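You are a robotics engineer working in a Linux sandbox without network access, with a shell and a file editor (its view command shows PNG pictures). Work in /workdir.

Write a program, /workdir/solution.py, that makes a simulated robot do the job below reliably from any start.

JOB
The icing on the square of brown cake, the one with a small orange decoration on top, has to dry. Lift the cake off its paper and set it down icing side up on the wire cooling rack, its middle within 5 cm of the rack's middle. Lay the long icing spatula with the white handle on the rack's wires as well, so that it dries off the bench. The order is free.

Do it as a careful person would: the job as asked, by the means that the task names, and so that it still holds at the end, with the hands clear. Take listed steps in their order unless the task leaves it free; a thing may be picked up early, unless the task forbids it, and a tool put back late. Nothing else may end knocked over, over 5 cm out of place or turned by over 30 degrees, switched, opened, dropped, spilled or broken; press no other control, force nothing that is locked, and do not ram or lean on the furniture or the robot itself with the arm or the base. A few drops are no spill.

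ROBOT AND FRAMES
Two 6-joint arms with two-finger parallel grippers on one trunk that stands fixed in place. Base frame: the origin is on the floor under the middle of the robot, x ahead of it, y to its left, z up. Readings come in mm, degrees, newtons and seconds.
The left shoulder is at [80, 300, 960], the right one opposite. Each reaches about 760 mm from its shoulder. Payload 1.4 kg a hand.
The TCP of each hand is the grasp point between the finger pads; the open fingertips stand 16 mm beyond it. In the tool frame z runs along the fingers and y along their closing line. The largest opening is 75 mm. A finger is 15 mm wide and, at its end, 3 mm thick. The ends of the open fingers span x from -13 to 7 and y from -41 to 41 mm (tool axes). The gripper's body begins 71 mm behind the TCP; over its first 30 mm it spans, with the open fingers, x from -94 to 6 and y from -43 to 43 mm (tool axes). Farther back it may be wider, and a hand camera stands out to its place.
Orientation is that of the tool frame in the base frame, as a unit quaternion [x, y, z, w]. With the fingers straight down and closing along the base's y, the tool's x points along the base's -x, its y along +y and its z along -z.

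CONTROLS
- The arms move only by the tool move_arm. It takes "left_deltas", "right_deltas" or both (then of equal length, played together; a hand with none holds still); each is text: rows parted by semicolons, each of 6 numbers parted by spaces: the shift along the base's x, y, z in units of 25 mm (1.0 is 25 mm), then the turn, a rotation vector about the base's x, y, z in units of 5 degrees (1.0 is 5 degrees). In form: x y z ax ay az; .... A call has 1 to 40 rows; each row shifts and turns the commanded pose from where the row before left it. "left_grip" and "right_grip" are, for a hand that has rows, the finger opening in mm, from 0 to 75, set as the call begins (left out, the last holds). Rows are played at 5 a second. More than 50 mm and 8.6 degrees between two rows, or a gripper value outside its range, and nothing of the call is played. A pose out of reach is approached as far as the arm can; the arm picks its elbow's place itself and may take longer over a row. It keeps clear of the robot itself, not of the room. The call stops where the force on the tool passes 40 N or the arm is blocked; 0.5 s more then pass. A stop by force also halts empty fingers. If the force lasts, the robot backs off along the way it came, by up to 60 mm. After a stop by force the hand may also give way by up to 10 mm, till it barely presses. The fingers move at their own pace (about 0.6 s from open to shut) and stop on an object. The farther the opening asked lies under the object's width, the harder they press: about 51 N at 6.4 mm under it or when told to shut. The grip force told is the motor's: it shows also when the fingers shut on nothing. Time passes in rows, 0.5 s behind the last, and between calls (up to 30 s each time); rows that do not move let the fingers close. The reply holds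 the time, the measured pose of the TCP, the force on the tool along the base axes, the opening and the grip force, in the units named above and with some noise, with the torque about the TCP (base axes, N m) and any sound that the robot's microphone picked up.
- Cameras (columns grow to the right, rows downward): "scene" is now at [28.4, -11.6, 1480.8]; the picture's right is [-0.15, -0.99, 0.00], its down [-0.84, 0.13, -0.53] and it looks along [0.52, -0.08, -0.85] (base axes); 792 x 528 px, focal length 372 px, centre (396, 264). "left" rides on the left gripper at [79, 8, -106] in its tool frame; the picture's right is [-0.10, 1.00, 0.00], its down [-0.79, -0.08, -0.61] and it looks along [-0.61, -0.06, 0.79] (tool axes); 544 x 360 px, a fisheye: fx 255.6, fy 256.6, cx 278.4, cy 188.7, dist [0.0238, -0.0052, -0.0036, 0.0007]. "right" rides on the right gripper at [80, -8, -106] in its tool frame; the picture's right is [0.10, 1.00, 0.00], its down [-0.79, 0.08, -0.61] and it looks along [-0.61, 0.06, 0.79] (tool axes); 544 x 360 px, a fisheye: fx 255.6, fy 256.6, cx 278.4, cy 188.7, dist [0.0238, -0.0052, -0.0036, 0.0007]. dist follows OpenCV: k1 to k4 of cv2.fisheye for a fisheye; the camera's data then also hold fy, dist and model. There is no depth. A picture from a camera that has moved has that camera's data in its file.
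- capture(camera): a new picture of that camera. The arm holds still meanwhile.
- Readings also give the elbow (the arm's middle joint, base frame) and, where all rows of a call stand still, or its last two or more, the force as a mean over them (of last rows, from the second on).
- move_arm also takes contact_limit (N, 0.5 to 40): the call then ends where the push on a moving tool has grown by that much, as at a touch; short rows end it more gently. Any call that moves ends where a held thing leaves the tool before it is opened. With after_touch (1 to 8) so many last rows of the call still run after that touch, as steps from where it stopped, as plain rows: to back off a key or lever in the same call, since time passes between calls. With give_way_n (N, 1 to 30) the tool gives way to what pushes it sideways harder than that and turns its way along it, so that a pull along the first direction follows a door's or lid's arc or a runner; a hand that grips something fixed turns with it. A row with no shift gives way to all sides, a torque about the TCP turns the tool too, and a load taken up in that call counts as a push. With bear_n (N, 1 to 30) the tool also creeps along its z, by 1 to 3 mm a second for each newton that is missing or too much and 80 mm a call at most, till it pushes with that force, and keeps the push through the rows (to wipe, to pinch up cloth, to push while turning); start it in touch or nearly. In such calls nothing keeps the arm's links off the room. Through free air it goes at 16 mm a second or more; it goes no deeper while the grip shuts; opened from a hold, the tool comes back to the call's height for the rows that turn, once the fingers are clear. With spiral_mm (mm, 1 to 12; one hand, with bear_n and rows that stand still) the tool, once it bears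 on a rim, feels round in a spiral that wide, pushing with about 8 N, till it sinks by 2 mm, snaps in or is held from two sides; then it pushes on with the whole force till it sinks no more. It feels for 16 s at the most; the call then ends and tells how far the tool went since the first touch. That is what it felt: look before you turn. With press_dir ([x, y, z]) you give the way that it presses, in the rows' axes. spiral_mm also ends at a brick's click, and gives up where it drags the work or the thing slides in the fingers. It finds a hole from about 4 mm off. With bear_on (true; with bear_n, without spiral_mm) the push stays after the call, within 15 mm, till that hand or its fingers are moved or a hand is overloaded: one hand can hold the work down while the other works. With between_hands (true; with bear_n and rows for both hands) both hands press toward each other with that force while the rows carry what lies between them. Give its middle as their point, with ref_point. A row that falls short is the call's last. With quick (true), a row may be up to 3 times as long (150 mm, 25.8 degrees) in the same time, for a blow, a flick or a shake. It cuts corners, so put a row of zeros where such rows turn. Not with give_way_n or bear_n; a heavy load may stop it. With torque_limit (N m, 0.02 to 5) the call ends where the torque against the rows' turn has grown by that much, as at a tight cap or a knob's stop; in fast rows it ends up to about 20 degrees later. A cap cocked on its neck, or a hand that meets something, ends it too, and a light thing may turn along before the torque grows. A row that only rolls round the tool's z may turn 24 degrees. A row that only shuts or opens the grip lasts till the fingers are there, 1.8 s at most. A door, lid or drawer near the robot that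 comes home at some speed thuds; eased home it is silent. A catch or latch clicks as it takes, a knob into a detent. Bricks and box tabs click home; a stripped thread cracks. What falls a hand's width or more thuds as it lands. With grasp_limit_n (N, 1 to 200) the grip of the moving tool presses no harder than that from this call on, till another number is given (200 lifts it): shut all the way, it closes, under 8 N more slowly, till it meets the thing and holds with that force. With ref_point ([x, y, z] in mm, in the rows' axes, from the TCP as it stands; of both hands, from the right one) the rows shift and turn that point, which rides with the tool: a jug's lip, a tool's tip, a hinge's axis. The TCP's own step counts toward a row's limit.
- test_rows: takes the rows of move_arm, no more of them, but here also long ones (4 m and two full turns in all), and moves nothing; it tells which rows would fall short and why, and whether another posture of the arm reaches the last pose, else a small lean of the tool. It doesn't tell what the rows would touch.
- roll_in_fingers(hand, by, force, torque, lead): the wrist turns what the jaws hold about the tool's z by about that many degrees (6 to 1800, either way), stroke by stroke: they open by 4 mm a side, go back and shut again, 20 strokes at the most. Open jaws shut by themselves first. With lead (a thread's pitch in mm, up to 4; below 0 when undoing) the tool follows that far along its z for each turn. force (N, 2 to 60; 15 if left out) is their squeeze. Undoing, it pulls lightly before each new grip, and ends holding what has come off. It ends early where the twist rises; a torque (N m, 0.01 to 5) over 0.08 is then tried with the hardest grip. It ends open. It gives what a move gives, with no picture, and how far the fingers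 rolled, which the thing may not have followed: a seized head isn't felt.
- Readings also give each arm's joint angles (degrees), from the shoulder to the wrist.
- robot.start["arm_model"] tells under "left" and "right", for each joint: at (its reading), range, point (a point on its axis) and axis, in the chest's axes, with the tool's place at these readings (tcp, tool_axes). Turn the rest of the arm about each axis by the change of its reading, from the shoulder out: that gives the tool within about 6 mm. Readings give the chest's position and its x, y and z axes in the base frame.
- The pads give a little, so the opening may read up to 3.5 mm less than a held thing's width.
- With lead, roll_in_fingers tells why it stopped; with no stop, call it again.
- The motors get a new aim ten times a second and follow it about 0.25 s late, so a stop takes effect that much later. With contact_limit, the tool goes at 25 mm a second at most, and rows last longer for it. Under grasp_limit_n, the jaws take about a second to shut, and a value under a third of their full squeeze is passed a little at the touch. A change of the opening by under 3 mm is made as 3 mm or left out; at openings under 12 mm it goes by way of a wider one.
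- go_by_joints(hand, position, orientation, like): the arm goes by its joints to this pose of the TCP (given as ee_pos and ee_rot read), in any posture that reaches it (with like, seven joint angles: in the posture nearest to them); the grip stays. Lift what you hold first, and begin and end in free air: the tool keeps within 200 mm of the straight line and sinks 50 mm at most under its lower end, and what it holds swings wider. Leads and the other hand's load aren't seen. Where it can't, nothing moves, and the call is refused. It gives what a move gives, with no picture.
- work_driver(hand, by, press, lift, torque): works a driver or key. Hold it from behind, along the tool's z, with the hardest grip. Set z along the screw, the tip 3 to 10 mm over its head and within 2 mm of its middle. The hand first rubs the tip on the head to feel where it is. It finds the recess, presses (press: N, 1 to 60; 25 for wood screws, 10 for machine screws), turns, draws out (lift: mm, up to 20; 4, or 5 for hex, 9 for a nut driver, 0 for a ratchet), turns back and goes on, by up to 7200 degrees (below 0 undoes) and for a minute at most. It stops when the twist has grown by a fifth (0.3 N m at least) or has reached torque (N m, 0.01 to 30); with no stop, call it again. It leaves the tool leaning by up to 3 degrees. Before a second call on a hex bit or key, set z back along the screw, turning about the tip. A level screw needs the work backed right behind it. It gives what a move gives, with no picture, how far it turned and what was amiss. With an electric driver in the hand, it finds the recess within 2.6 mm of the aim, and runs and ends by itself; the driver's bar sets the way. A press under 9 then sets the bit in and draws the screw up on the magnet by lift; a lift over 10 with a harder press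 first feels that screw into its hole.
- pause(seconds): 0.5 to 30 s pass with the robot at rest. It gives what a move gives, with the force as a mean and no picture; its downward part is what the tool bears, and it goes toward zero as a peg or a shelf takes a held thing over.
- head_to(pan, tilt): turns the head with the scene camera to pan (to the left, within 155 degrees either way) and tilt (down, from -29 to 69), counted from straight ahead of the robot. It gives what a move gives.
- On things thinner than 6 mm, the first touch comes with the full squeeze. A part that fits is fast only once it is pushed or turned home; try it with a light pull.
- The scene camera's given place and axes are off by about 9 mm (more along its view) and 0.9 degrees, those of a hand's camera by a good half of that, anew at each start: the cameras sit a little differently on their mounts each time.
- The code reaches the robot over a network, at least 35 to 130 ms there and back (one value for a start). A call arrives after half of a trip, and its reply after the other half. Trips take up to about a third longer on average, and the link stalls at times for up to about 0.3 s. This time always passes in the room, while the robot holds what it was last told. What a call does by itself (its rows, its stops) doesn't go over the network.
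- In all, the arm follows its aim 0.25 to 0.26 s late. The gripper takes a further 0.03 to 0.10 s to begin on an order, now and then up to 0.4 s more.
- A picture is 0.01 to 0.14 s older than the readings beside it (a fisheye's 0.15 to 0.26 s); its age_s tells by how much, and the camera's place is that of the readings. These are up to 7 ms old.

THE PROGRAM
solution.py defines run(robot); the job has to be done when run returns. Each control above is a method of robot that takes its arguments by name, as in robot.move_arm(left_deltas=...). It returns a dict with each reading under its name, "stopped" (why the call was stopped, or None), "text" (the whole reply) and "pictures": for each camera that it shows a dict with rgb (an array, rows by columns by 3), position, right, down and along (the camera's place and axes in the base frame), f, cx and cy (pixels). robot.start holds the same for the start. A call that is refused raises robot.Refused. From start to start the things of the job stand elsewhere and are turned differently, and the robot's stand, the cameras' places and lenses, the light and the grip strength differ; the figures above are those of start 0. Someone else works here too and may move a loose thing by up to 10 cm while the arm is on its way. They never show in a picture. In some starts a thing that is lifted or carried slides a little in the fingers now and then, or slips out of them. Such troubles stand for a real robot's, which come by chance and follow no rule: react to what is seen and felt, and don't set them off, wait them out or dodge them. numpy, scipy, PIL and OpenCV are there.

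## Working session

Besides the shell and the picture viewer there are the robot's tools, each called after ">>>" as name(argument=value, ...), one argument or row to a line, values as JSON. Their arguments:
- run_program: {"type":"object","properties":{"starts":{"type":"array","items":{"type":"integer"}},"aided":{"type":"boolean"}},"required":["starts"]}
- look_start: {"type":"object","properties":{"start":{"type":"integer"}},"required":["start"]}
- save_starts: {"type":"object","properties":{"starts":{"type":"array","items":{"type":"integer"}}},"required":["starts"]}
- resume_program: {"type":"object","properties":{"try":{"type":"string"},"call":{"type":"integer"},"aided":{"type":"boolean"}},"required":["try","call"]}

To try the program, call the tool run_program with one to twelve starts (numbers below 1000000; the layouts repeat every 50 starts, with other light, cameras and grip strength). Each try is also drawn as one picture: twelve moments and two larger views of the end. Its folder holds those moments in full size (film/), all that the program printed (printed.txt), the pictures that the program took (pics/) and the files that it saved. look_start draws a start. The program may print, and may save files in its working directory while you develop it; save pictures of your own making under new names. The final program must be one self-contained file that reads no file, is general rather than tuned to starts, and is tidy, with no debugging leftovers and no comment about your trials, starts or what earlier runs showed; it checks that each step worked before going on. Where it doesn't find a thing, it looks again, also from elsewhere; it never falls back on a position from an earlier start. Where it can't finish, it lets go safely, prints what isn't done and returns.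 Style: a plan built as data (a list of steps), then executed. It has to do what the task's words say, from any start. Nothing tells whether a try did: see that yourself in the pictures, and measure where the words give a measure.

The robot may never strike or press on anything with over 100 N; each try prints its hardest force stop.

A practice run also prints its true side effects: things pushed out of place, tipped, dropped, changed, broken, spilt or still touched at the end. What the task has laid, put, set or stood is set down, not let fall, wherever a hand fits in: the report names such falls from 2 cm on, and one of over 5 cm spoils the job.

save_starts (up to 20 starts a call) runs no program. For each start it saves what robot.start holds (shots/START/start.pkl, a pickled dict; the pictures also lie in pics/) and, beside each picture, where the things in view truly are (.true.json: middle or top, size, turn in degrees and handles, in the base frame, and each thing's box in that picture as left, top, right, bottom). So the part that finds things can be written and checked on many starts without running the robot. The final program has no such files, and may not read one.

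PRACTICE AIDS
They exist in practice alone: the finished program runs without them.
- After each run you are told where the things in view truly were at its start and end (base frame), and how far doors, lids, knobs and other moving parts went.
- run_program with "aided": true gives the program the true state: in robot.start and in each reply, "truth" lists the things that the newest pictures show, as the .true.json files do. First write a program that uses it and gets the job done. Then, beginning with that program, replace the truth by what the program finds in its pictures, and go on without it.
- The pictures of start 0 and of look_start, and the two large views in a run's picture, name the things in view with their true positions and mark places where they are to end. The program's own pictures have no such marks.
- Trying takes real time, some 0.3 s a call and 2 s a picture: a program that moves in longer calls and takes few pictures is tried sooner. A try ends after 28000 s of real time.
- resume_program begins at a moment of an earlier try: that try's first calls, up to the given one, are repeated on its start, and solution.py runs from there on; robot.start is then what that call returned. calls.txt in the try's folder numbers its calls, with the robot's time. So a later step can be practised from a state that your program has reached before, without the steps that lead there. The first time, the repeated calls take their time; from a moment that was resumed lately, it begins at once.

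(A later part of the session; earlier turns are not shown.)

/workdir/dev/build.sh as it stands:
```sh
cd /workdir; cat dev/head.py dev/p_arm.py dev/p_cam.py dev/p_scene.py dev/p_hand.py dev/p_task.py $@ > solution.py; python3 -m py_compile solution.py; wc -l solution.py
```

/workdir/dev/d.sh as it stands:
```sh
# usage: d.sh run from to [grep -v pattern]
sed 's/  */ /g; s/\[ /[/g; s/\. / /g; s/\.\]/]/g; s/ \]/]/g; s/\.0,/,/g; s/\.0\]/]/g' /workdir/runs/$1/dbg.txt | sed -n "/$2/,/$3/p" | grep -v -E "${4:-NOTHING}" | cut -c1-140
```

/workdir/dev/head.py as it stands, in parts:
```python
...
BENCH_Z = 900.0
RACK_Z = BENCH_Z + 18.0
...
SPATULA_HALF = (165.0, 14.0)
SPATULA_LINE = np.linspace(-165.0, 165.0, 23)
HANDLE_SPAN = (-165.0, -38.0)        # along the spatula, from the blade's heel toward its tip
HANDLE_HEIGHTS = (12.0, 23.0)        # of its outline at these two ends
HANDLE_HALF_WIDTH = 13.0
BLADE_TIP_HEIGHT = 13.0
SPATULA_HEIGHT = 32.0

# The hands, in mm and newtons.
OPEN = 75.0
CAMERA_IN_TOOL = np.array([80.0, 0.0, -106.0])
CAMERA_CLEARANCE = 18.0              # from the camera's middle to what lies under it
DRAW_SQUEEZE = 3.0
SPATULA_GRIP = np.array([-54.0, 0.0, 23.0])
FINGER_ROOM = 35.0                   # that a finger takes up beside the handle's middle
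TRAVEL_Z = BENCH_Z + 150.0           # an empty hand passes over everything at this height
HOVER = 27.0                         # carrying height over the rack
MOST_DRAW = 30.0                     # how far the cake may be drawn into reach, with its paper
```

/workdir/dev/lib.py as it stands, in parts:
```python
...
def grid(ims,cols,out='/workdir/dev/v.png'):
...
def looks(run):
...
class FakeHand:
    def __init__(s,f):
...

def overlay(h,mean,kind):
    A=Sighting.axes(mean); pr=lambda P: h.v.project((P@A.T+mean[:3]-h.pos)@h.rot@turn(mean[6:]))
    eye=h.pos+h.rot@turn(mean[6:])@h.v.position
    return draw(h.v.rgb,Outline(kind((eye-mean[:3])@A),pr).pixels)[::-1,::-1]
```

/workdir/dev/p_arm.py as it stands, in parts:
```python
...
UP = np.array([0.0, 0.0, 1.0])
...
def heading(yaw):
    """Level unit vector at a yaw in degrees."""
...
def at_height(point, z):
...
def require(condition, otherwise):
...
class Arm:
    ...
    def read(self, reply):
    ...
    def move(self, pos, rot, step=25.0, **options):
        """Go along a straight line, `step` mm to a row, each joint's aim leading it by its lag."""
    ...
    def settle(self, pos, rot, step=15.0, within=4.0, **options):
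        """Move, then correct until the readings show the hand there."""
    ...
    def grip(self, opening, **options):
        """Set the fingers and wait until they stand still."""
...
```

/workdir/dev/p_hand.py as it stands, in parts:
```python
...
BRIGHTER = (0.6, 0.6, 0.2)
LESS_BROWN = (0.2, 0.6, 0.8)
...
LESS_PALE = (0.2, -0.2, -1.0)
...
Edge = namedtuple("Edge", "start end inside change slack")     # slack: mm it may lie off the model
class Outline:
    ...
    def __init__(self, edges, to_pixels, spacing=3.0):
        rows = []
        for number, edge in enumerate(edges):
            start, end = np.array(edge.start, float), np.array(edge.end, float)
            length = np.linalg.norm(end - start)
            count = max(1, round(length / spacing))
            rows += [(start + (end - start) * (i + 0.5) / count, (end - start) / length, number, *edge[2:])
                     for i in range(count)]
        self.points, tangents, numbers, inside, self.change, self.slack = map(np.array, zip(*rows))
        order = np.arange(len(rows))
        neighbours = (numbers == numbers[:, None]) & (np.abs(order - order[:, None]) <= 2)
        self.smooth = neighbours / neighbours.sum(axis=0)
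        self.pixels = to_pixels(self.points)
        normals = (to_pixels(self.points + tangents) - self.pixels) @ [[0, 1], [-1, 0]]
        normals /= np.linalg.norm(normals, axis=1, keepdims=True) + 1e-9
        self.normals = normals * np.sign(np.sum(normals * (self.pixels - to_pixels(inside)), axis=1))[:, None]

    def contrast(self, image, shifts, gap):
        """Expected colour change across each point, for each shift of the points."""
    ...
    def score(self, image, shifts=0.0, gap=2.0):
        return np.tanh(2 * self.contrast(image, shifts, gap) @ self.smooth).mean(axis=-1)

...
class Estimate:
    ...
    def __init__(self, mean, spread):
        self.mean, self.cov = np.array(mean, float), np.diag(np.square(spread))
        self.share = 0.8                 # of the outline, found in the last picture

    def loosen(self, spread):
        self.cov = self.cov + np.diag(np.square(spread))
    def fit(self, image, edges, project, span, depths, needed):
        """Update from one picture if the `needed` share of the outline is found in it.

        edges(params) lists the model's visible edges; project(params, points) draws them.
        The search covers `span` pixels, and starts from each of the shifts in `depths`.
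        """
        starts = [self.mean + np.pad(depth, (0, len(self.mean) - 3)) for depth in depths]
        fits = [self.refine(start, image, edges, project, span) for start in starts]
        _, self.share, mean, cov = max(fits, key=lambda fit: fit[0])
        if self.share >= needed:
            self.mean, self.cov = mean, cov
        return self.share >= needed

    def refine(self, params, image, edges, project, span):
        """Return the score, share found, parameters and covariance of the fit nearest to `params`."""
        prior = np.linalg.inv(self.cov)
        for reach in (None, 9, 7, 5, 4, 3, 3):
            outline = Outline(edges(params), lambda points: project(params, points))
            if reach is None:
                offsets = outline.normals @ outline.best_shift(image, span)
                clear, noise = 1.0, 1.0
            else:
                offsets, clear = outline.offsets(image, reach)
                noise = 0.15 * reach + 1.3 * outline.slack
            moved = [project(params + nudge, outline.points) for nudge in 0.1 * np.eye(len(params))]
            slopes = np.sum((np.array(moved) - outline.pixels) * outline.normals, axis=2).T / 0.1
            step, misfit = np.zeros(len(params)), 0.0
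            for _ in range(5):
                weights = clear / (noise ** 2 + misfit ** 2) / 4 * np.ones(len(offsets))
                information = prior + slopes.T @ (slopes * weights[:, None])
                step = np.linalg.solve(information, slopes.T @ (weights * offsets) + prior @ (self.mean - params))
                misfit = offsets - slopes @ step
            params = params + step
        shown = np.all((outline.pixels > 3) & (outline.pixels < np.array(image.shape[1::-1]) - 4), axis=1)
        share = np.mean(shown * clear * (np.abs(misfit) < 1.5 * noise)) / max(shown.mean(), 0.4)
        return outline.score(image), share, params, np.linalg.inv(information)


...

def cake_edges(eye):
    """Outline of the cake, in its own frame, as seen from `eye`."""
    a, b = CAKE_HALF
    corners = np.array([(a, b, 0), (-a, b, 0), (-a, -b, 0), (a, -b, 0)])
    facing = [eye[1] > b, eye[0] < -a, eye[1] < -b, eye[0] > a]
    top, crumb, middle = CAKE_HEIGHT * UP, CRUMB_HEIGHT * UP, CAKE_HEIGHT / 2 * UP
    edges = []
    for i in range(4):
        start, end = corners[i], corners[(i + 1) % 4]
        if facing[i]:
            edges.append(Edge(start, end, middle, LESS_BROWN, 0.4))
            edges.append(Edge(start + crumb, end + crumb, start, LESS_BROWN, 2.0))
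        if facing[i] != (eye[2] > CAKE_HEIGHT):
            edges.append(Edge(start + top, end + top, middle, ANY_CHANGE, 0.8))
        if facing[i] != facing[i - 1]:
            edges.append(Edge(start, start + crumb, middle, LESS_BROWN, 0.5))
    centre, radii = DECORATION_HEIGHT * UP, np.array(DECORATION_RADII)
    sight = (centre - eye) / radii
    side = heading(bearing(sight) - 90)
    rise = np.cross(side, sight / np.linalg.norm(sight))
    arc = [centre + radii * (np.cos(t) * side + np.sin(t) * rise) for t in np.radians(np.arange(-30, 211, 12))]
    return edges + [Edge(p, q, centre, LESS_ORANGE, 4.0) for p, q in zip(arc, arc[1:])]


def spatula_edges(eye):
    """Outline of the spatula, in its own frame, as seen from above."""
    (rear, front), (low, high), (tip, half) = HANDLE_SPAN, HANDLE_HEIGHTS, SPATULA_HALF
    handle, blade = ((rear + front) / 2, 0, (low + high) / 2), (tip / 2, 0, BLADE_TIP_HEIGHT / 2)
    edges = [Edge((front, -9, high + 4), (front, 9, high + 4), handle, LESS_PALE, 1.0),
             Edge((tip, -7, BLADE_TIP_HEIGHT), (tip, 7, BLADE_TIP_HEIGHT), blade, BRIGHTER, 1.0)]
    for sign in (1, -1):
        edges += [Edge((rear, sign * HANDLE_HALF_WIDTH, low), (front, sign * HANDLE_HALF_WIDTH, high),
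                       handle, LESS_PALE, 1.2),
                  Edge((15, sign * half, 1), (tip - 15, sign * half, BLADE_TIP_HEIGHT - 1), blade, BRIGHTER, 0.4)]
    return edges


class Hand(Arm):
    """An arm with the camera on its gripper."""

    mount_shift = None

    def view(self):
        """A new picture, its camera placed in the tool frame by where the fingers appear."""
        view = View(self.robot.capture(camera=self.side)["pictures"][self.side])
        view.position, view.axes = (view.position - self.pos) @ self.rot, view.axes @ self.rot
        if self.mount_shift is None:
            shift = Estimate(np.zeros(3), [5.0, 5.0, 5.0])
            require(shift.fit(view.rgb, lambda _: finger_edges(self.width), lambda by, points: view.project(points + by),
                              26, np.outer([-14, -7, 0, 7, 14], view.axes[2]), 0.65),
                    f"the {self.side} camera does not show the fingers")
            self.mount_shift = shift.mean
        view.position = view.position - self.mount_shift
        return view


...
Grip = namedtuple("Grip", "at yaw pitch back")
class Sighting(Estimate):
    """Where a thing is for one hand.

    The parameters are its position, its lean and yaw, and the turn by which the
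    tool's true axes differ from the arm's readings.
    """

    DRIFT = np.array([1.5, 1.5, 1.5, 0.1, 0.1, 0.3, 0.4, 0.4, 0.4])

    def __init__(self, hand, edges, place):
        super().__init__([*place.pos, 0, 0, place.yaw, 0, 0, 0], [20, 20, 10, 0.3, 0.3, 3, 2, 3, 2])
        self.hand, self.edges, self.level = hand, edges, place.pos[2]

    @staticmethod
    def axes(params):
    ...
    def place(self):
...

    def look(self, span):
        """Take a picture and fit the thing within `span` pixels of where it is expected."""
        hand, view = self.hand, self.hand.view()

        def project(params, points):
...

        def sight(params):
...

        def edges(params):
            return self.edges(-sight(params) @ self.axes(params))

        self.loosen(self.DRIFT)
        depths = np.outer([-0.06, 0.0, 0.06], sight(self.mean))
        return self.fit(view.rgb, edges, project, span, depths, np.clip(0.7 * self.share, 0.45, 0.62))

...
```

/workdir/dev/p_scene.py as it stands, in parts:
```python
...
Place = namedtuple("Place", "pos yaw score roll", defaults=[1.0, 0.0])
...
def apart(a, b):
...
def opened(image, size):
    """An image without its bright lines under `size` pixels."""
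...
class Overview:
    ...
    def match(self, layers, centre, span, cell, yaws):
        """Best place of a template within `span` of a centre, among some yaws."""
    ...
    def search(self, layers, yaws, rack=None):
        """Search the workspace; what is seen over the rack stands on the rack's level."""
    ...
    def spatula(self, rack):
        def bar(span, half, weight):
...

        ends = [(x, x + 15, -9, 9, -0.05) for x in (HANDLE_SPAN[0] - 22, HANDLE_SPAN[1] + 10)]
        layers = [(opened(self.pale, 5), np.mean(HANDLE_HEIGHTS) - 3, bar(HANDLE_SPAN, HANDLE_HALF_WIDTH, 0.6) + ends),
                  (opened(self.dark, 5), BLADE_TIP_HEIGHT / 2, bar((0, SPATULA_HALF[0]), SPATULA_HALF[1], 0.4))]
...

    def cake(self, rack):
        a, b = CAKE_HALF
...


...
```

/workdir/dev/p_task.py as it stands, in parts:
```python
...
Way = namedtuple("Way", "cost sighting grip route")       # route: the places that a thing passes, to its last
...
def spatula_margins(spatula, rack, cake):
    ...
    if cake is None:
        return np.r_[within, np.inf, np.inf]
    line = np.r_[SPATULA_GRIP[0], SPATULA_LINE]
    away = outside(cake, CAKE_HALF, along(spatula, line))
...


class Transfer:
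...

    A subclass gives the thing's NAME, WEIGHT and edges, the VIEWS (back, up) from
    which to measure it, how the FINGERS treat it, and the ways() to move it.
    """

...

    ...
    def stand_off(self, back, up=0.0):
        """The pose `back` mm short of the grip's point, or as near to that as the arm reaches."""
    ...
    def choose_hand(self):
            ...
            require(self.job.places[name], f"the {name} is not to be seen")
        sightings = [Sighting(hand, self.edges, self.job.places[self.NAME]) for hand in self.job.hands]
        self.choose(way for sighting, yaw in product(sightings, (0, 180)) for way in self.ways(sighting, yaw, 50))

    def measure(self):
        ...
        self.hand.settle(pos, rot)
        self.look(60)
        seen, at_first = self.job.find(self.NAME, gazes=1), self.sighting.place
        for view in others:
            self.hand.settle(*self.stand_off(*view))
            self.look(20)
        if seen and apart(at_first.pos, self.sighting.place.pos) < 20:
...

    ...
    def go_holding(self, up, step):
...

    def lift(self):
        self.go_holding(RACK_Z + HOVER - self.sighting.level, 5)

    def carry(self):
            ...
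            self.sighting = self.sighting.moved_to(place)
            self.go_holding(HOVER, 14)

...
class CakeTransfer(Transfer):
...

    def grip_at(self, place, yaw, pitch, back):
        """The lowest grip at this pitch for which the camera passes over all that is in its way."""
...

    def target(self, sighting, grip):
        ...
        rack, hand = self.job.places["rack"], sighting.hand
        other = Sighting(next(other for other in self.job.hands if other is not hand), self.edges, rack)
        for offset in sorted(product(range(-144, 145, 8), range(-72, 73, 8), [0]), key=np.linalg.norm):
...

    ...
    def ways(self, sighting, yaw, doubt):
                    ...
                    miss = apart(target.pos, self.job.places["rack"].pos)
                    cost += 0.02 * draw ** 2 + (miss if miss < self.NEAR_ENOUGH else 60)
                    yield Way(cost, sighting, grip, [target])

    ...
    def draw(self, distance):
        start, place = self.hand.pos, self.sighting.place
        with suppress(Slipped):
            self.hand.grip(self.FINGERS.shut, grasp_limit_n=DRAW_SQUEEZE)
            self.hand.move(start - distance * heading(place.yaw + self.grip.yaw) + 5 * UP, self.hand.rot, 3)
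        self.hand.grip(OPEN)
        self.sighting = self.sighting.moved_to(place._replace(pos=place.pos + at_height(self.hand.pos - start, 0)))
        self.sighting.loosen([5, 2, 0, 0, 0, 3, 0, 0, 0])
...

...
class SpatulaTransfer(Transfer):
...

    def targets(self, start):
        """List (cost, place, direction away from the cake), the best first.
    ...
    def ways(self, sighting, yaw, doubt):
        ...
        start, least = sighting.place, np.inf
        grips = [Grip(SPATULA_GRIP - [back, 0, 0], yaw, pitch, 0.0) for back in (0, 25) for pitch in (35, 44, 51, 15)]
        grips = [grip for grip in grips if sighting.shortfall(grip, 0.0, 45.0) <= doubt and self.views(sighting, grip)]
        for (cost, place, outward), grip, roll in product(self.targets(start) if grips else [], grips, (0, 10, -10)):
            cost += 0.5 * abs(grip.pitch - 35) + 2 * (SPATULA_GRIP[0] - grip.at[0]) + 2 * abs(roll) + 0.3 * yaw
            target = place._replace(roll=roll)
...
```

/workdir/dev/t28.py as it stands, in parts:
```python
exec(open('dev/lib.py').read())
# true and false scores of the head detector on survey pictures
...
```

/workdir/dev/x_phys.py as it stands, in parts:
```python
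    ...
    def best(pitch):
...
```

View /workdir/dev/v.png

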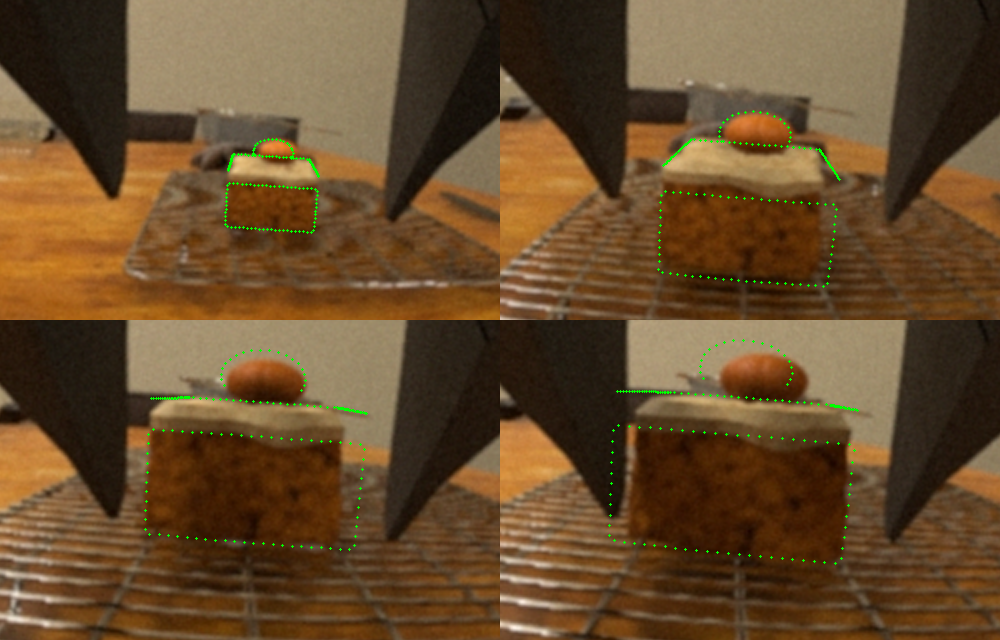

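```bash
cd /workdir; python3 - <<'E'
p='dev/p_hand.py'; s=open(p).read()
s=s.replace('''        normals /= np.linalg.norm(normals, axis=1, keepdims=True) + 1e-9
''','''        lengths = np.linalg.norm(normals, axis=1) + 1e-9
        normals, self.weights = normals / lengths[:, None], lengths / lengths.max()
''')
s=s.replace("return np.tanh(2 * self.contrast(image, shifts, gap) @ self.smooth).mean(axis=-1)",
"""found = np.tanh(2 * self.contrast(image, shifts, gap) @ self.smooth)
        return np.average(found, axis=-1, weights=self.weights / (0.5 + self.slack))""")
s=s.replace('''        _, self.share, mean, cov = max(fits, key=lambda fit: fit[0])
''','''        scores = [fit[0] - 0.02 * depth.any() for fit, depth in zip(fits, depths)]
        _, self.share, mean, cov = fits[np.argmax(scores)]
''')
s=s.replace("def refine(self, params, image","def refine(self, start, image").replace("nearest to `params`","nearest to `start`")
s=s.replace("        prior = np.linalg.inv(self.cov)\n","        prior, params = np.linalg.inv(self.cov), start\n")
s=s.replace("prior @ (self.mean - params)","prior @ (start - params)")
s=s.replace("weights = clear / (noise ** 2 + misfit ** 2) / 4 * np.ones(len(offsets))","weights = outline.weights * clear / (noise ** 2 + misfit ** 2) / 3")
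s=s.replace('''        share = np.mean(shown * clear * (np.abs(misfit) < 1.5 * noise)) / max(shown.mean(), 0.4)
''','''        weights = outline.weights / (0.5 + outline.slack)
        share = weights @ (shown * clear * (np.abs(misfit) < 1.5 * noise)) / max(weights @ shown, 0.4 * weights.sum())
''')
s=s.replace("def cake_edges(eye):","def cake_edges(eye, level):").replace("def spatula_edges(eye):","def spatula_edges(eye, level):")
s=s.replace('''as seen from `eye`."""''','''as seen from `eye`. On the wires its foot is indistinct."""''')
s=s.replace("Edge(start, end, middle, LESS_BROWN, 0.4)","Edge(start, end, middle, LESS_BROWN, 0.4 if level == BENCH_Z else 4.0)")
s=s.replace("self.edges(-sight(params) @ self.axes(params))","self.edges(-sight(params) @ self.axes(params), self.level)")
open(p,'w').write(s)
p='dev/lib.py'; s=open(p).read()
s=s.replace("kind((eye-mean[:3])@A)","kind((eye-mean[:3])@A,900)")
s=s.replace("        m=re.match(r'\\s+look","        if l.startswith('   grip (4') and L: L[-1]=L[-1][:1]+(-1,)+L[-1][2:]\n        m=re.match(r'\\s+look")
open(p,'w').write(s)
E
cat > dev/t29.py <<'E'
exec(open('dev/lib.py').read())
# replay the sequences of looks
rng=np.random.default_rng(0); res={}; ims=[]; T=[]
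for r in sorted(glob.glob('runs/01[456]_*')):
    prev=-9; psh=0
    for f,n,sh,mean,kind in looks(r):
        h=FakeHand(f); first=n-prev>9; prev=n; span=60 if first else 16
        onrack='15' in r[-2:] and n>50 and kind is cake_edges
        if first: s=Sighting(h,kind,Place(mean[:3]+rng.normal(size=3)*[12,12,7],mean[5]+rng.normal()*2)); s.level=918 if onrack else 900
        elif psh<0: s.mean[:2]+=(h.pos-s.hand.pos)[:2]; s.loosen([5,2,0,0,0,3,0,0,0])
        s.hand=h; psh=sh
        key=(kind.__name__,first,onrack); R=res.setdefault(key,[[],[],[]])
        if not first:
            c=copy(s); c.mean=s.mean+np.r_[rng.uniform(40,100)*heading(rng.uniform(0,360)),0,0,0,0,0,0]; c.look(span)
            if apart(c.mean,mean)>15: R[1].append(c.share)
        t=time.time(); ok=s.look(span); T.append(time.time()-t); R[0].append(s.share); d=(s.mean-mean)[:3]@s.axes(mean); R[2].append(abs(d))
        if not ok or (not first and (abs(d)>[6,2.5,5]).any()): print(r[5:],n,kind.__name__[:4],ok,round(s.share,2),d.round())
        if r.endswith('016_start15') and n in(57,62,65,67): ims.append(overlay(h,s.mean,kind)[200:520,290:790])
for k,(a,b,c) in res.items(): print(k,'true',np.percentile(a,[0,5,50]),'false',b and np.percentile(b,[50,90,97,100]),len(a),np.mean(c,0))
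print(np.percentile(T,[50,100])); grid(ims,2)
E
python3 dev/t29.py
```

```text
014_start15 86 cake True 0.74 [ 1. -3.  4.]
014_start15 103 cake True 0.78 [-4. -1.  7.]
014_start15 105 cake True 0.72 [-3. -1.  6.]
014_start15 107 cake True 0.76 [-3. -1.  6.]
014_start15 147 spat True 0.97 [ 9.  1. -3.]
014_start24 57 spat True 0.93 [ 8.  1. -3.]
014_start24 59 spat True 0.88 [15.  1. -3.]
014_start24 62 spat True 0.7 [13.  1. -1.]
fingers runs/014_start27/pics/066_right.png 0.8071770641050712
014_start27 53 spat False 0.24 [17.  4. -1.]
014_start27 64 spat False 0.26 [ -0. -17.  -4.]
014_start27 75 spat False 0.25 [ -1. -13.   3.]
014_start27 86 spat False 0.06 [-12.  -2.  10.]
014_start27 97 spat False 0.0 [-10. -31.   2.]
014_start6 54 spat True 1.0 [ 9.  1. -3.]
014_start6 56 spat True 0.92 [ 7.  0. -2.]
014_start6 59 spat True 0.91 [15.  0. -3.]
014_start8 86 spat True 0.9 [13.  1. -3.]
014_start8 89 spat True 0.77 [12. -0. -1.]
015_start15 80 cake True 0.63 [10. -0.  2.]
015_start15 107 spat True 0.96 [ 8.  0. -4.]
015_start15 110 spat True 0.96 [ 6.  0. -2.]
015_start24 75 spat True 0.89 [10. -0. -2.]
015_start24 78 spat True 0.75 [ 8. -0. -1.]
fingers runs/015_start27/pics/071_right.png 0.8040397147632807
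015_start27 58 spat False 0.25 [ 5. -9. -6.]
015_start27 61 spat False 0.14 [ 3. -9. -7.]
015_start27 64 spat False 0.11 [  1. -10. -10.]
015_start34 46 spat True 0.85 [ 9. -0. -5.]
015_start34 49 spat True 0.98 [ 7. -0. -2.]
015_start6 53 spat True 0.91 [ 9.  0. -2.]
015_start6 56 spat True 0.9 [17. -0. -3.]
015_start8 32 cake True 0.8 [13.  1. -1.]
015_start8 63 cake True 0.89 [10. -1. -5.]
015_start8 65 cake True 0.8 [26.  1. -6.]
015_start8 81 cake True 0.92 [10. -0. -6.]
015_start8 83 cake True 0.83 [25.  3. -6.]
015_start8 99 cake True 0.93 [13.  0. -8.]
015_start8 101 cake True 0.78 [30.  1. -8.]
015_start8 117 cake True 0.94 [13.  1. -7.]
015_start8 119 cake True 0.8 [27.  2. -7.]
015_start8 138 spat True 0.99 [ 9.  1. -3.]
015_start8 141 spat True 0.8 [ 8.  0. -1.]
016_start1 66 spat True 0.91 [ 9. -2. -5.]
016_start1 69 spat True 0.93 [ 8. -2. -3.]
016_start10 64 spat True 0.94 [12.  1. -4.]
016_start10 67 spat True 0.96 [ 9.  1. -2.]
016_start11 57 spat True 0.99 [ 8.  0. -3.]
016_start11 59 spat True 0.94 [15.  1. -4.]
016_start11 62 spat True 0.96 [12.  0. -3.]
016_start11 83 spat True 0.57 [ 8.  2. -5.]
016_start11 87 spat True 0.62 [ 8.  1. -5.]
016_start11 90 spat True 0.71 [ 8.  1. -2.]
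016_start12 50 spat True 0.97 [ 9.  1. -5.]
016_start12 53 spat True 0.85 [ 6.  0. -3.]
016_start12 77 spat True 0.91 [ 8.  0. -5.]
016_start12 79 spat True 0.94 [ 6.  0. -3.]
016_start12 104 spat True 1.0 [ 9.  0. -5.]
016_start12 106 spat True 0.96 [ 7.  0. -3.]
016_start13 62 spat True 0.9 [10. -2. -5.]
016_start13 65 spat True 0.95 [ 8. -2. -2.]
016_start15 60 cake True 0.87 [-13.  -5.  -5.]
016_start15 62 cake True 0.87 [-17.  -5.  -3.]
016_start15 65 cake True 0.94 [-15.  -4.  -3.]
016_start15 67 cake True 0.89 [-15.  -4.  -3.]
016_start15 69 cake True 0.65 [-26.  -4.  -1.]
016_start15 89 spat True 0.96 [10.  2. -4.]
016_start15 175 cake True 0.82 [-12.  -4.  -3.]
016_start15 177 cake True 0.76 [-10.  -1.   0.]
016_start15 182 cake True 0.8 [-7. -0.  4.]
016_start2 57 spat True 1.0 [ 8.  1. -4.]
016_start2 59 spat True 0.98 [ 7.  1. -2.]
016_start2 84 spat True 1.0 [ 9.  1. -4.]
016_start2 86 spat True 0.92 [17.  1. -6.]
016_start2 89 spat True 0.9 [14.  1. -3.]
016_start3 58 spat True 1.0 [10. -0. -5.]
016_start3 61 spat True 1.0 [ 8. -1. -3.]
016_start4 14 cake True 0.99 [ 2. -3. -1.]
016_start4 59 spat True 1.0 [ 9. -1. -5.]
016_start4 62 spat True 0.98 [ 7. -1. -3.]
016_start7 56 spat True 1.0 [ 9.  0. -4.]
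016_start7 58 spat True 0.97 [ 6.  0. -2.]
016_start8 63 spat True 1.0 [ 7.  1. -2.]
016_start8 65 spat True 0.91 [14.  1. -3.]
016_start8 68 spat True 0.82 [12.  1. -1.]
016_start9 62 spat True 0.86 [ 9. -1. -5.]
016_start9 66 spat True 0.9 [ 7. -1. -1.]
('cake_edges', True, False) true [0.98 0.98 1.  ] false [] 27 [3.45 2.99 3.55]
('cake_edges', False, False) true [0.75 0.8  0.96] false [0.37 0.51 0.6  0.71] 208 [1.35 0.55 0.87]
('cake_edges', True, True) true [0.82 0.85 0.93] false [] 10 [3.32 1.4  5.63]
('cake_edges', False, True) true [0.63 0.68 0.81] false [0.38 0.67 0.71 0.76] 36 [4.71 1.48 2.18]
('spatula_edges', True, False) true [0.   0.15 1.  ] false [] 31 [2.74 3.45 2.12]
('spatula_edges', False, False) true [0.11 0.69 0.94] false [0.06 0.44 0.72 0.82] 77 [7.44 0.94 2.78]
[0.07 0.32]
```

View /workdir/dev/v.png

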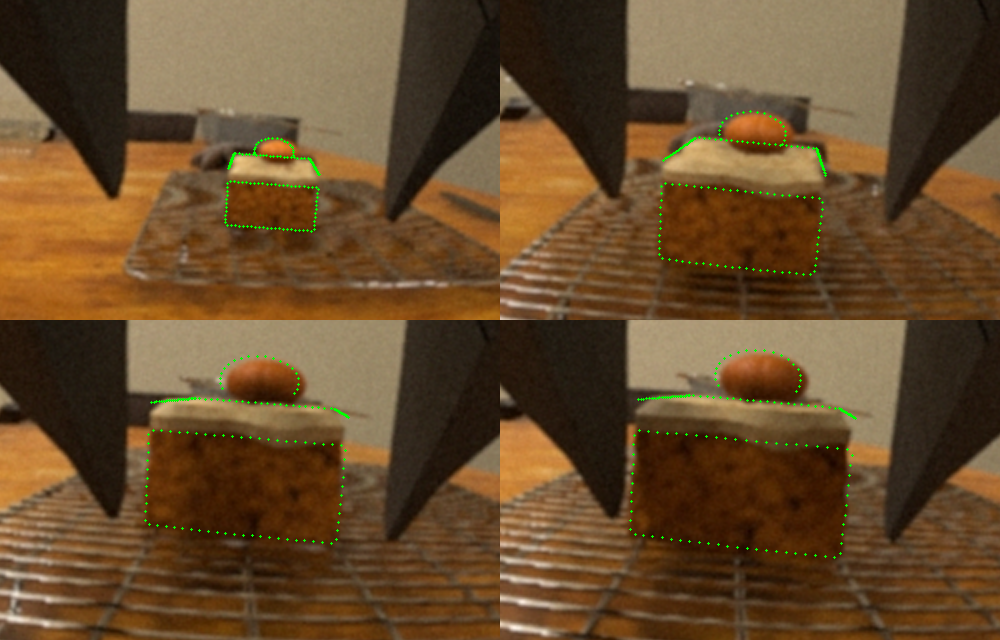

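```bash
cd /workdir; python3 - <<'E'
p='dev/p_hand.py'; s=open(p).read()
s=s.replace("lengths / lengths.max()","np.minimum(lengths / np.median(lengths), 1)")
s=s.replace('''        scores = [fit[0] - 0.02 * depth.any() for fit, depth in zip(fits, depths)]
        _, self.share, mean, cov = fits[np.argmax(scores)]
''','''        _, self.share, mean, cov = max(fits, key=lambda fit: fit[0])
''')
s=s.replace("def refine(self, start, image","def refine(self, params, image").replace("nearest to `start`","nearest to `params`")
s=s.replace("        prior, params = np.linalg.inv(self.cov), start\n","        prior = np.linalg.inv(self.cov)\n")
s=s.replace("prior @ (start - params)","prior @ (self.mean - params)")
open(p,'w').write(s)
E
python3 dev/t29.py | tail -32
```

```text
014_start27 97 spat False 0.32 [-10. -31.   2.]
fingers runs/015_start27/pics/071_right.png 0.799785675662886
015_start27 58 spat False 0.32 [ 5. -9. -6.]
015_start27 61 spat False 0.23 [ 3. -9. -7.]
015_start27 64 spat False 0.26 [  1. -10. -10.]
015_start8 63 cake True 0.89 [10. -2. -5.]
015_start8 65 cake True 0.71 [10.  1. -4.]
015_start8 81 cake True 0.92 [10. -0. -6.]
015_start8 83 cake True 0.72 [10.  2. -4.]
015_start8 99 cake True 0.93 [13.  0. -8.]
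015_start8 101 cake True 0.69 [14.  2. -6.]
015_start8 117 cake True 0.96 [13.  1. -7.]
015_start8 119 cake True 0.72 [13.  3. -5.]
016_start11 83 spat True 0.83 [-39.   1.   7.]
016_start11 87 spat True 0.7 [-42.   0.   9.]
016_start11 90 spat True 0.59 [-44.  -0.  12.]
016_start15 60 cake True 0.88 [-14.  -5.  -5.]
016_start15 62 cake True 0.88 [-17.  -5.  -3.]
016_start15 65 cake True 0.93 [-15.  -4.  -3.]
016_start15 67 cake True 0.9 [-15.  -4.  -3.]
016_start15 69 cake False 0.61 [-15.  -4.  -3.]
016_start15 175 cake True 0.83 [-12.  -3.  -3.]
016_start15 177 cake True 0.8 [-10.  -1.  -0.]
016_start15 182 cake True 0.9 [-3. -0.  5.]
016_start4 14 cake True 0.98 [ 2. -3. -1.]
('cake_edges', True, False) true [0.97 0.98 1.  ] false [] 27 [3.51 3.19 3.56]
('cake_edges', False, False) true [0.69 0.79 0.96] false [0.35 0.51 0.58 0.77] 208 [0.92 0.59 0.84]
('cake_edges', True, True) true [0.89 0.9  0.94] false [] 10 [2.85 1.39 4.87]
('cake_edges', False, True) true [0.61 0.73 0.82] false [0.35 0.64 0.67 0.68] 36 [3.79 1.42 1.93]
('spatula_edges', True, False) true [0.31 0.31 1.  ] false [] 31 [3.91 3.16 1.82]
('spatula_edges', False, False) true [0.23 0.63 0.93] false [0.1  0.49 0.7  0.8 ] 77 [2.54 0.75 0.92]
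[0.08 0.34]
```

```bash
cd /workdir; cat > dev/t30.py <<'E'
exec(open('dev/lib.py').read())
ims=[]
for r,k in (('015_start27',58),('016_start11',83),('016_start11',90),('015_start8',65)):
    f,n,sh,mean,kind=[l for l in looks('runs/'+r) if l[1]==k][0]; h=FakeHand(f)
    s=Sighting(h,kind,Place(at_height(mean,900),mean[5])); s.share=0; s.look(60); print(r,n,sh,mean,s.share,s.mean)
    ims.append(cv2.resize(overlay(h,s.mean,kind)[240:,250:850],None,fx=1,fy=1))
grid(ims,2)
E
python3 dev/t30.py;  sh dev/d.sh 016_start11 "GIVE_UP" REACH "mv|rack|cake \[" | cut -c1-120
```

```text
fingers runs/015_start27/pics/071_right.png 0.799785675662886
015_start27 58 1.0 [ 408.8 -326.4  899.9    0.    -0.  -101.1   -0.4   -0.4   -0.2] 0.31459421113925784 [ 408.8 -326.4  900.     0.     0.  -101.1    0.     0.     0. ]
016_start11 83 0.71 [ 652.6 -317.8  910.2    0.    -0.   -22.8    2.3    4.4   -0.2] 0.7083887426904268 [ 634.54 -307.56  905.24    0.01   -0.08  -22.12    0.49    6.92    0.14]
016_start11 90 0.63 [ 655.5 -313.6  903.9    0.1   -0.1  -23.4    1.6    6.     1. ] 0.7035746108931171 [ 652.29 -310.94  892.14    0.01    0.02  -22.31    0.66   -2.53    0.06]
015_start8 65 0.8 [771.4 394.7 886.    0.   -0.2  16.2   1.8  -2.9   0.5] 0.8178247760965858 [789.47 404.68 884.73   0.     0.03  16.51   0.24  -5.31   0.07]
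GIVE_UP call 67 {'cake': [579, -28, 942], 'tula': [645, -309, 915]}
 grip (np.float64(45.0),) 45.3
SURVEY call 72 {'cake': [579, -28, 942], 'tula': [645, -309, 915]}
 spat [662 -326.5 900] -23 s0.98
CHOOSE_HAND call 76 {'cake': [579, -28, 942], 'tula': [645, -309, 915]}
 way right Grip(at=array([-54., 0., 23]), yaw=0, pitch=35, back=0.0) ['[619.5 -153.3 918] 367 s1.00', '[615.9 -123.5 918
MEASURE call 76 
 look 80 0.83 [656.6 -315.2 910 0 -0 -21.9 1.5 3.4 -0.3] rel [-76.3 -7.1 131.7] [645, -309, 915]
 spat [663 -326.5 900] -23 s0.94
 look 83 0.71 [652.6 -317.8 910.2 0 -0 -22.8 2.3 4.4 -0.2] rel [-51.8 2.1 93.2] [645, -309, 915]
 look 87 0.62 [653 -317.1 907.3 0 -0.1 -23 2.2 5.3 0.1] rel [-54.2 -1.4 73.5] [645, -309, 915]
 learn [663 -326.5 900] [653 -317.1 900] [0.2 -0.7 -8.7 -0.1 -0 1.3]
 spat [659 -322.5 900] -23 s0.77
CHOOSE_WAY call 88 {'cake': [579, -28, 942], 'tula': [645, -309, 915]}
 way right Grip(at=array([-54., 0., 23]), yaw=0, pitch=35, back=0.0) ['[616 -152.3 918] 366 s1.00', '[612.8 -122.4 918] 
REACH_ROUND call 88 
GIVE_UP call 96 {'cake': [579, -27, 942], 'tula': [594, -95, 932]}
 grip (np.float64(45.0),) 44.7
SURVEY call 101 {'cake': [579, -27, 942], 'tula': [594, -95, 932]}
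 spat [611.5 -114.1 918] 23 s0.60
 spat [601.7 -105.6 918] 27 s0.60
 spat [614.8 -107.2 918] 25 s0.60
 spat [609.7 -105.6 918] 26 s0.60
 spat [609.9 -116.5 918] 23 s0.60
```

View /workdir/dev/v.png

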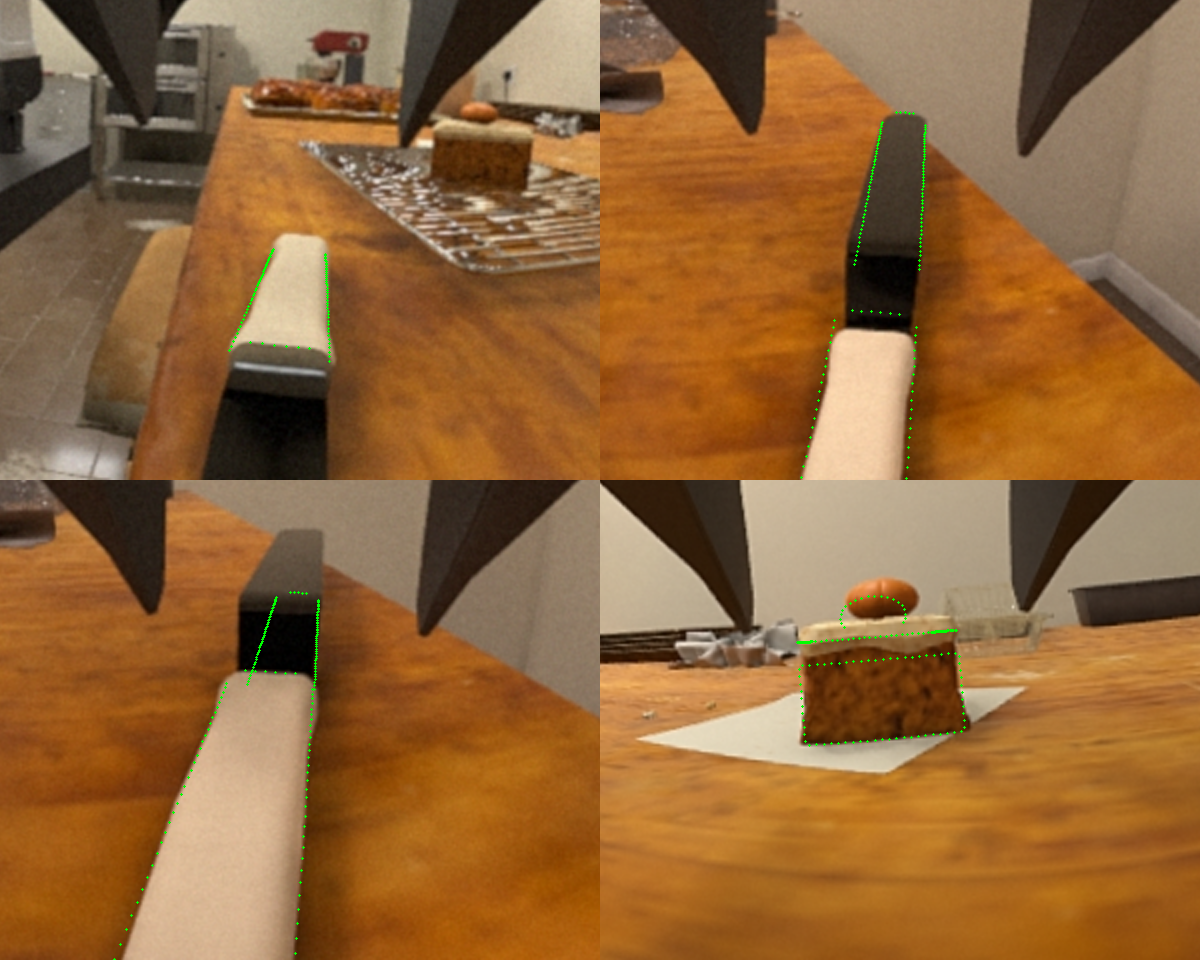

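```bash
cd /workdir; python3 - <<'E'
p='dev/head.py'; s=open(p).read()
s=s.replace('HANDLE_HEIGHTS = (12.0, 23.0)        # of its outline at these two ends\n','')
s=s.replace('BLADE_TIP_HEIGHT = 13.0\n','')
s=s.replace('SPATULA_HEIGHT = 32.0\n','''SPATULA_HEIGHT = 32.0

# The spatula lies on its blade or, after a fall, on its back. These are the heights of its
# handle's outline at the rear and front, of its blade at the heel and tip, and of a good grip.
Lie = namedtuple("Lie", "rear front heel tip grip")
SPATULA_LIES = [Lie(12.0, 23.0, 0.0, 13.0, 22.5), Lie(11.0, 11.0, 29.0, 29.0, 18.0)]
''')
s=s.replace("SPATULA_GRIP = np.array([-54.0, 0.0, 23.0])","SPATULA_BALANCE = -54.0              # along the spatula, where it is held")
s=s.replace("HOVER = 27.0 ","HOVER = 30.0 ").replace("MOST_DRAW = 30.0","MOST_DRAW = 34.0").replace("DRAW_SQUEEZE = 3.0\n","")
open(p,'w').write(s)

p='dev/p_scene.py'; s=open(p).read()
old=s[s.index("        layers = [(opened(self.pale, 5)"):s.index("    def cake(self, rack)")]
new='''        handle, blade = bar(HANDLE_SPAN, HANDLE_HALF_WIDTH, 0.6) + ends, bar((0, SPATULA_HALF[0]), SPATULA_HALF[1], 0.4)
        templates = [[(opened(self.pale, 5), (lie.rear + lie.front) / 2 - 3, handle),
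                      (opened(self.dark, 5), (lie.heel + lie.tip) / 2, blade)] for lie in SPATULA_LIES]
        return max((self.search(layers, range(0, 360, 4), rack) for layers in templates), key=lambda place: place.score)

'''
s=s.replace(old,new)
open(p,'w').write(s)

p='dev/p_hand.py'; s=open(p).read()
s=s.replace("0.4 * weights.sum()","0.12 * weights.sum()")
old=s[s.index("def spatula_edges("):s.index("class Hand(Arm)")]
new='''def spatula_edges(eye, lie):
    """Outline of the spatula, in its own frame; it is much the same from any `eye` above it."""
    (rear, front), (tip, half) = HANDLE_SPAN, SPATULA_HALF
    handle, blade = ((rear + front) / 2, 0, (lie.rear + lie.front) / 2), (tip / 2, 0, (lie.heel + lie.tip) / 2)
    edges = [Edge((front, -9, lie.front + 4), (front, 9, lie.front + 4), handle, LESS_PALE, 1.0),
             Edge((tip, -7, lie.tip), (tip, 7, lie.tip), blade, BRIGHTER, 1.0)]
    for sign in (1, -1):
        edges += [Edge((rear, sign * HANDLE_HALF_WIDTH, lie.rear), (front, sign * HANDLE_HALF_WIDTH, lie.front),
                       handle, LESS_PALE, 1.2),
                  Edge((15, sign * half, lie.heel + 1), (tip - 15, sign * half, lie.tip - 1), blade, BRIGHTER, 0.4)]
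    return edges


'''
s=s.replace(old,new)
s=s.replace("def cake_edges(eye, level):","def cake_edges(eye, foot_slack):")
s=s.replace('''as seen from `eye`. On the wires its foot is indistinct."""''','''as seen from `eye`."""''')
s=s.replace("0.4 if level == BENCH_Z else 4.0","foot_slack")
s=s.replace("self.axes(params), self.level)","self.axes(params), self.variant)")
s=s.replace('''    def __init__(self, hand, edges, place):''','''    def __init__(self, hand, place, edges=None, variant=None):''')
s=s.replace("self.hand, self.edges, self.level = hand, edges, place.pos[2]","self.hand, self.level, self.edges, self.variant = hand, place.pos[2], edges, variant")
s=s.replace('''    tool's true axes differ from the arm's readings.
''','''    tool's true axes differ from the arm's readings. edges(eye, variant) is its outline.
''')
s=s.replace("        self.share = 0.8                 # of the outline, found in the last picture\n","        self.share = 0.8                 # of the outline, found in the last picture\n        self.score = 0.0                 # the contrast along it, summed over all pictures\n")
s=s.replace("        _, self.share, mean, cov = max(fits, key=lambda fit: fit[0])\n","        score, self.share, mean, cov = max(fits, key=lambda fit: fit[0])\n        self.score += score\n")
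s=s.replace("np.clip(0.7 * self.share, 0.45, 0.62)","np.clip(0.7 * self.share, 0.5, 0.62)")
open(p,'w').write(s)

p='dev/p_task.py'; s=open(p).read()
s=s.replace("np.r_[SPATULA_GRIP[0], SPATULA_LINE]","np.r_[SPATULA_BALANCE, SPATULA_LINE]")
s=s.replace("the thing's NAME, WEIGHT and edges, the VIEWS (back, up) from\n    which","the thing's NAME, WEIGHT, edges and their variants(), the VIEWS (back, up)\n    from which")
s=s.replace('''    def look(self, span):
        require(self.sighting.look(span), f"the hand's camera does not show the {self.NAME} where it was")
''','''    def look(self, span, rivals=None):
        """Take a picture with the hand, and go by the sighting that its pictures bear out best."""
        view = self.hand.view()
        borne_out = [sighting for sighting in rivals or [self.sighting] if sighting.look(view, span)]
        require(borne_out, f"the hand's camera does not show the {self.NAME} where it was")
        self.sighting = max(borne_out, key=lambda sighting: sighting.score)
''')
s=s.replace("Sighting(hand, self.edges, self.job.places[self.NAME])","Sighting(hand, self.job.places[self.NAME])")
s=s.replace("""        self.look(60)
""","""        rivals = [Sighting(self.hand, self.sighting.place, self.edges, variant) for variant in self.variants()]
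        self.look(60, rivals)
""")
s=s.replace("""            self.hand.settle(*self.stand_off(*view))
            self.look(20)""","""            self.hand.settle(*self.stand_off(*view))
            self.look(20, rivals)""")
s=s.replace("Sighting(next(other for other in self.job.hands if other is not hand), self.edges, rack)","Sighting(next(other for other in self.job.hands if other is not hand), rack)")
s=s.replace('''    def grip_at(self, place''','''    def variants(self):
        """The cake's foot is sharp on the paper and indistinct on the wires."""
        return [0.4 if self.sighting.level == BENCH_Z else 4.0]

    def hover(self):
        """The farther back the cake is held, the lower its far end hangs."""
        return HOVER + 0.6 * (self.grip.back - 6)

    def grip_at(self, place''')
s=s.replace('''    def lift(self):
        self.go_holding(RACK_Z + HOVER''','''    def hover(self):
        return HOVER

    def lift(self):
        self.go_holding(RACK_Z + self.hover()''').replace("self.go_holding(HOVER, 14)","self.go_holding(self.hover(), 14)")
s=s.replace("""                    cost += 0.02 * draw ** 2 + (miss if miss < self.NEAR_ENOUGH else 60)
                    yield Way(cost,""","""                    cost += (0.008 if sighting.level == BENCH_Z else 0.1) * draw ** 2 + max(draw - self.job.draw_left, 0)
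                    yield Way(cost + (miss if miss < self.NEAR_ENOUGH else 60),""")
old=s[s.index("        with suppress(Slipped):"):s.index("        self.hand.grip(OPEN)\n")]
new='''        with suppress(Slipped):          # so shallow a hold does not always count as one
            self.hand.grip(57, grasp_limit_n=3)
        for _ in range(2):
            with suppress(Slipped):
                self.hand.move(start - distance * heading(place.yaw + self.grip.yaw) + 5 * UP, self.hand.rot, 3)
                break
'''
s=s.replace(old,new)
s=s.replace('''    def targets(self, start):''','''    def variants(self):
        return SPATULA_LIES

    def targets(self, start):''')
s=s.replace("""        grips = [Grip(SPATULA_GRIP - [back, 0, 0], yaw, pitch, 0.0) for back in (0, 25) for pitch in (35, 44, 51, 15)]
""","""        height = (sighting.variant or SPATULA_LIES[0]).grip
        grips = [Grip(np.array([SPATULA_BALANCE - back, 0, height]), yaw, pitch, 0.0)
                 for back in (0, 25) for pitch in (35, 44, 51, 15)]
""").replace("(SPATULA_GRIP[0] - grip.at[0])","(SPATULA_BALANCE - grip.at[0])")
open(p,'w').write(s)

p='dev/p_hand.py'; s=open(p).read()
s=s.replace('''    def look(self, span):
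        """Take a picture and fit the thing within `span` pixels of where it is expected."""
        hand, view = self.hand, self.hand.view()
''','''    def look(self, view, span):
        """Fit the thing in the hand's picture, within `span` pixels of where it is expected."""
        hand = self.hand
''')
open(p,'w').write(s)
p='dev/lib.py'; s=open(p).read()
s=s.replace("def overlay(h,mean,kind):","def overlay(h,mean,kind,var=None):\n    var=var or (0.4 if kind is cake_edges else SPATULA_LIES[0])").replace("@A,900)","@A,var)")
open(p,'w').write(s)
E
grep -n "SPATULA_GRIP\|HANDLE_HEIGHTS\|BLADE_TIP\|DRAW_SQ" dev/p_*.py dev/head.py
cat > dev/t29.py <<'E'
exec(open('dev/lib.py').read())
rng=np.random.default_rng(0); ims=[]
for r in sorted(glob.glob(f'runs/{sys.argv[1]}')):
    prev=-9; o=''
    for f,n,sh,mean,kind in looks(r):
        if kind is cake_edges: continue
        h=FakeHand(f); first=n-prev>9; prev=n; span=60 if first else 20
        if first:
            P=Place(mean[:3]+rng.normal(size=3)*[12,12,7],mean[5]+rng.normal()*2); S=[Sighting(h,P,kind,v) for v in SPATULA_LIES]; k=0
        for s in S: s.hand=h; s.look(h.v,span)
        k+=1
        if k==3: b=max(S,key=lambda s:s.score); o+=f" | {S[0].score-S[1].score:.2f} sh {S[0].share:.2f} {S[1].share:.2f} {((b.mean-mean)[:3]@s.axes(mean)).round()}"
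        if r.endswith('016_start11') and n in(80,83,87,90): ims.append(overlay(h,S[1].mean,kind,SPATULA_LIES[1])[280:,400:700])
    if o: print(r[5:],o)
grid(ims,4)
E
python3 dev/t29.py '01[56]_*'
```

```text
015_start15  | -0.07 sh 0.94 0.90 [30.  0.  2.]
015_start24  | -0.07 sh 0.84 0.79 [39.  2.  3.]
fingers runs/015_start27/pics/071_right.png 0.799785675662886
015_start27  | -0.31 sh 0.76 0.75 [ 6. -3.  8.]
015_start34  | 0.14 sh 0.83 0.86 [ 1. -0. -1.]
015_start6  | 0.30 sh 0.87 0.70 [ 1.  0. -0.]
015_start8  | 0.36 sh 0.98 0.84 [ 1.  0. -0.]
016_start1  | 0.44 sh 0.90 0.70 [ 1. -0. -0.]
016_start10  | -0.08 sh 0.91 0.83 [39.  0.  2.]
016_start11  | 0.13 sh 0.93 0.76 [ 1. -0. -0.] | -0.33 sh 0.70 0.93 [-9.  2. -3.]
016_start12  | 0.41 sh 0.88 0.80 [0. 1. 0.] | -0.12 sh 0.93 0.86 [36.  2.  1.] | -0.05 sh 0.97 0.85 [37.  1.  2.]
016_start13  | -0.03 sh 0.87 0.86 [32. -1.  1.]
016_start15  | -0.09 sh 0.88 0.92 [31. -0.  1.]
016_start2  | 0.12 sh 0.99 0.80 [ 1.  0. -0.] | 0.07 sh 0.95 0.85 [ 1.  1. -0.]
016_start3  | 0.04 sh 1.00 0.91 [ 1. -1. -1.]
016_start4  | -0.02 sh 1.00 0.93 [32. -2.  1.]
016_start7  | 0.44 sh 0.99 0.80 [ 1. -0. -1.]
016_start8  | 0.35 sh 0.88 0.78 [ 1. -1.  0.]
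016_start9  | 0.51 sh 0.81 0.68 [0. 1. 0.]
```

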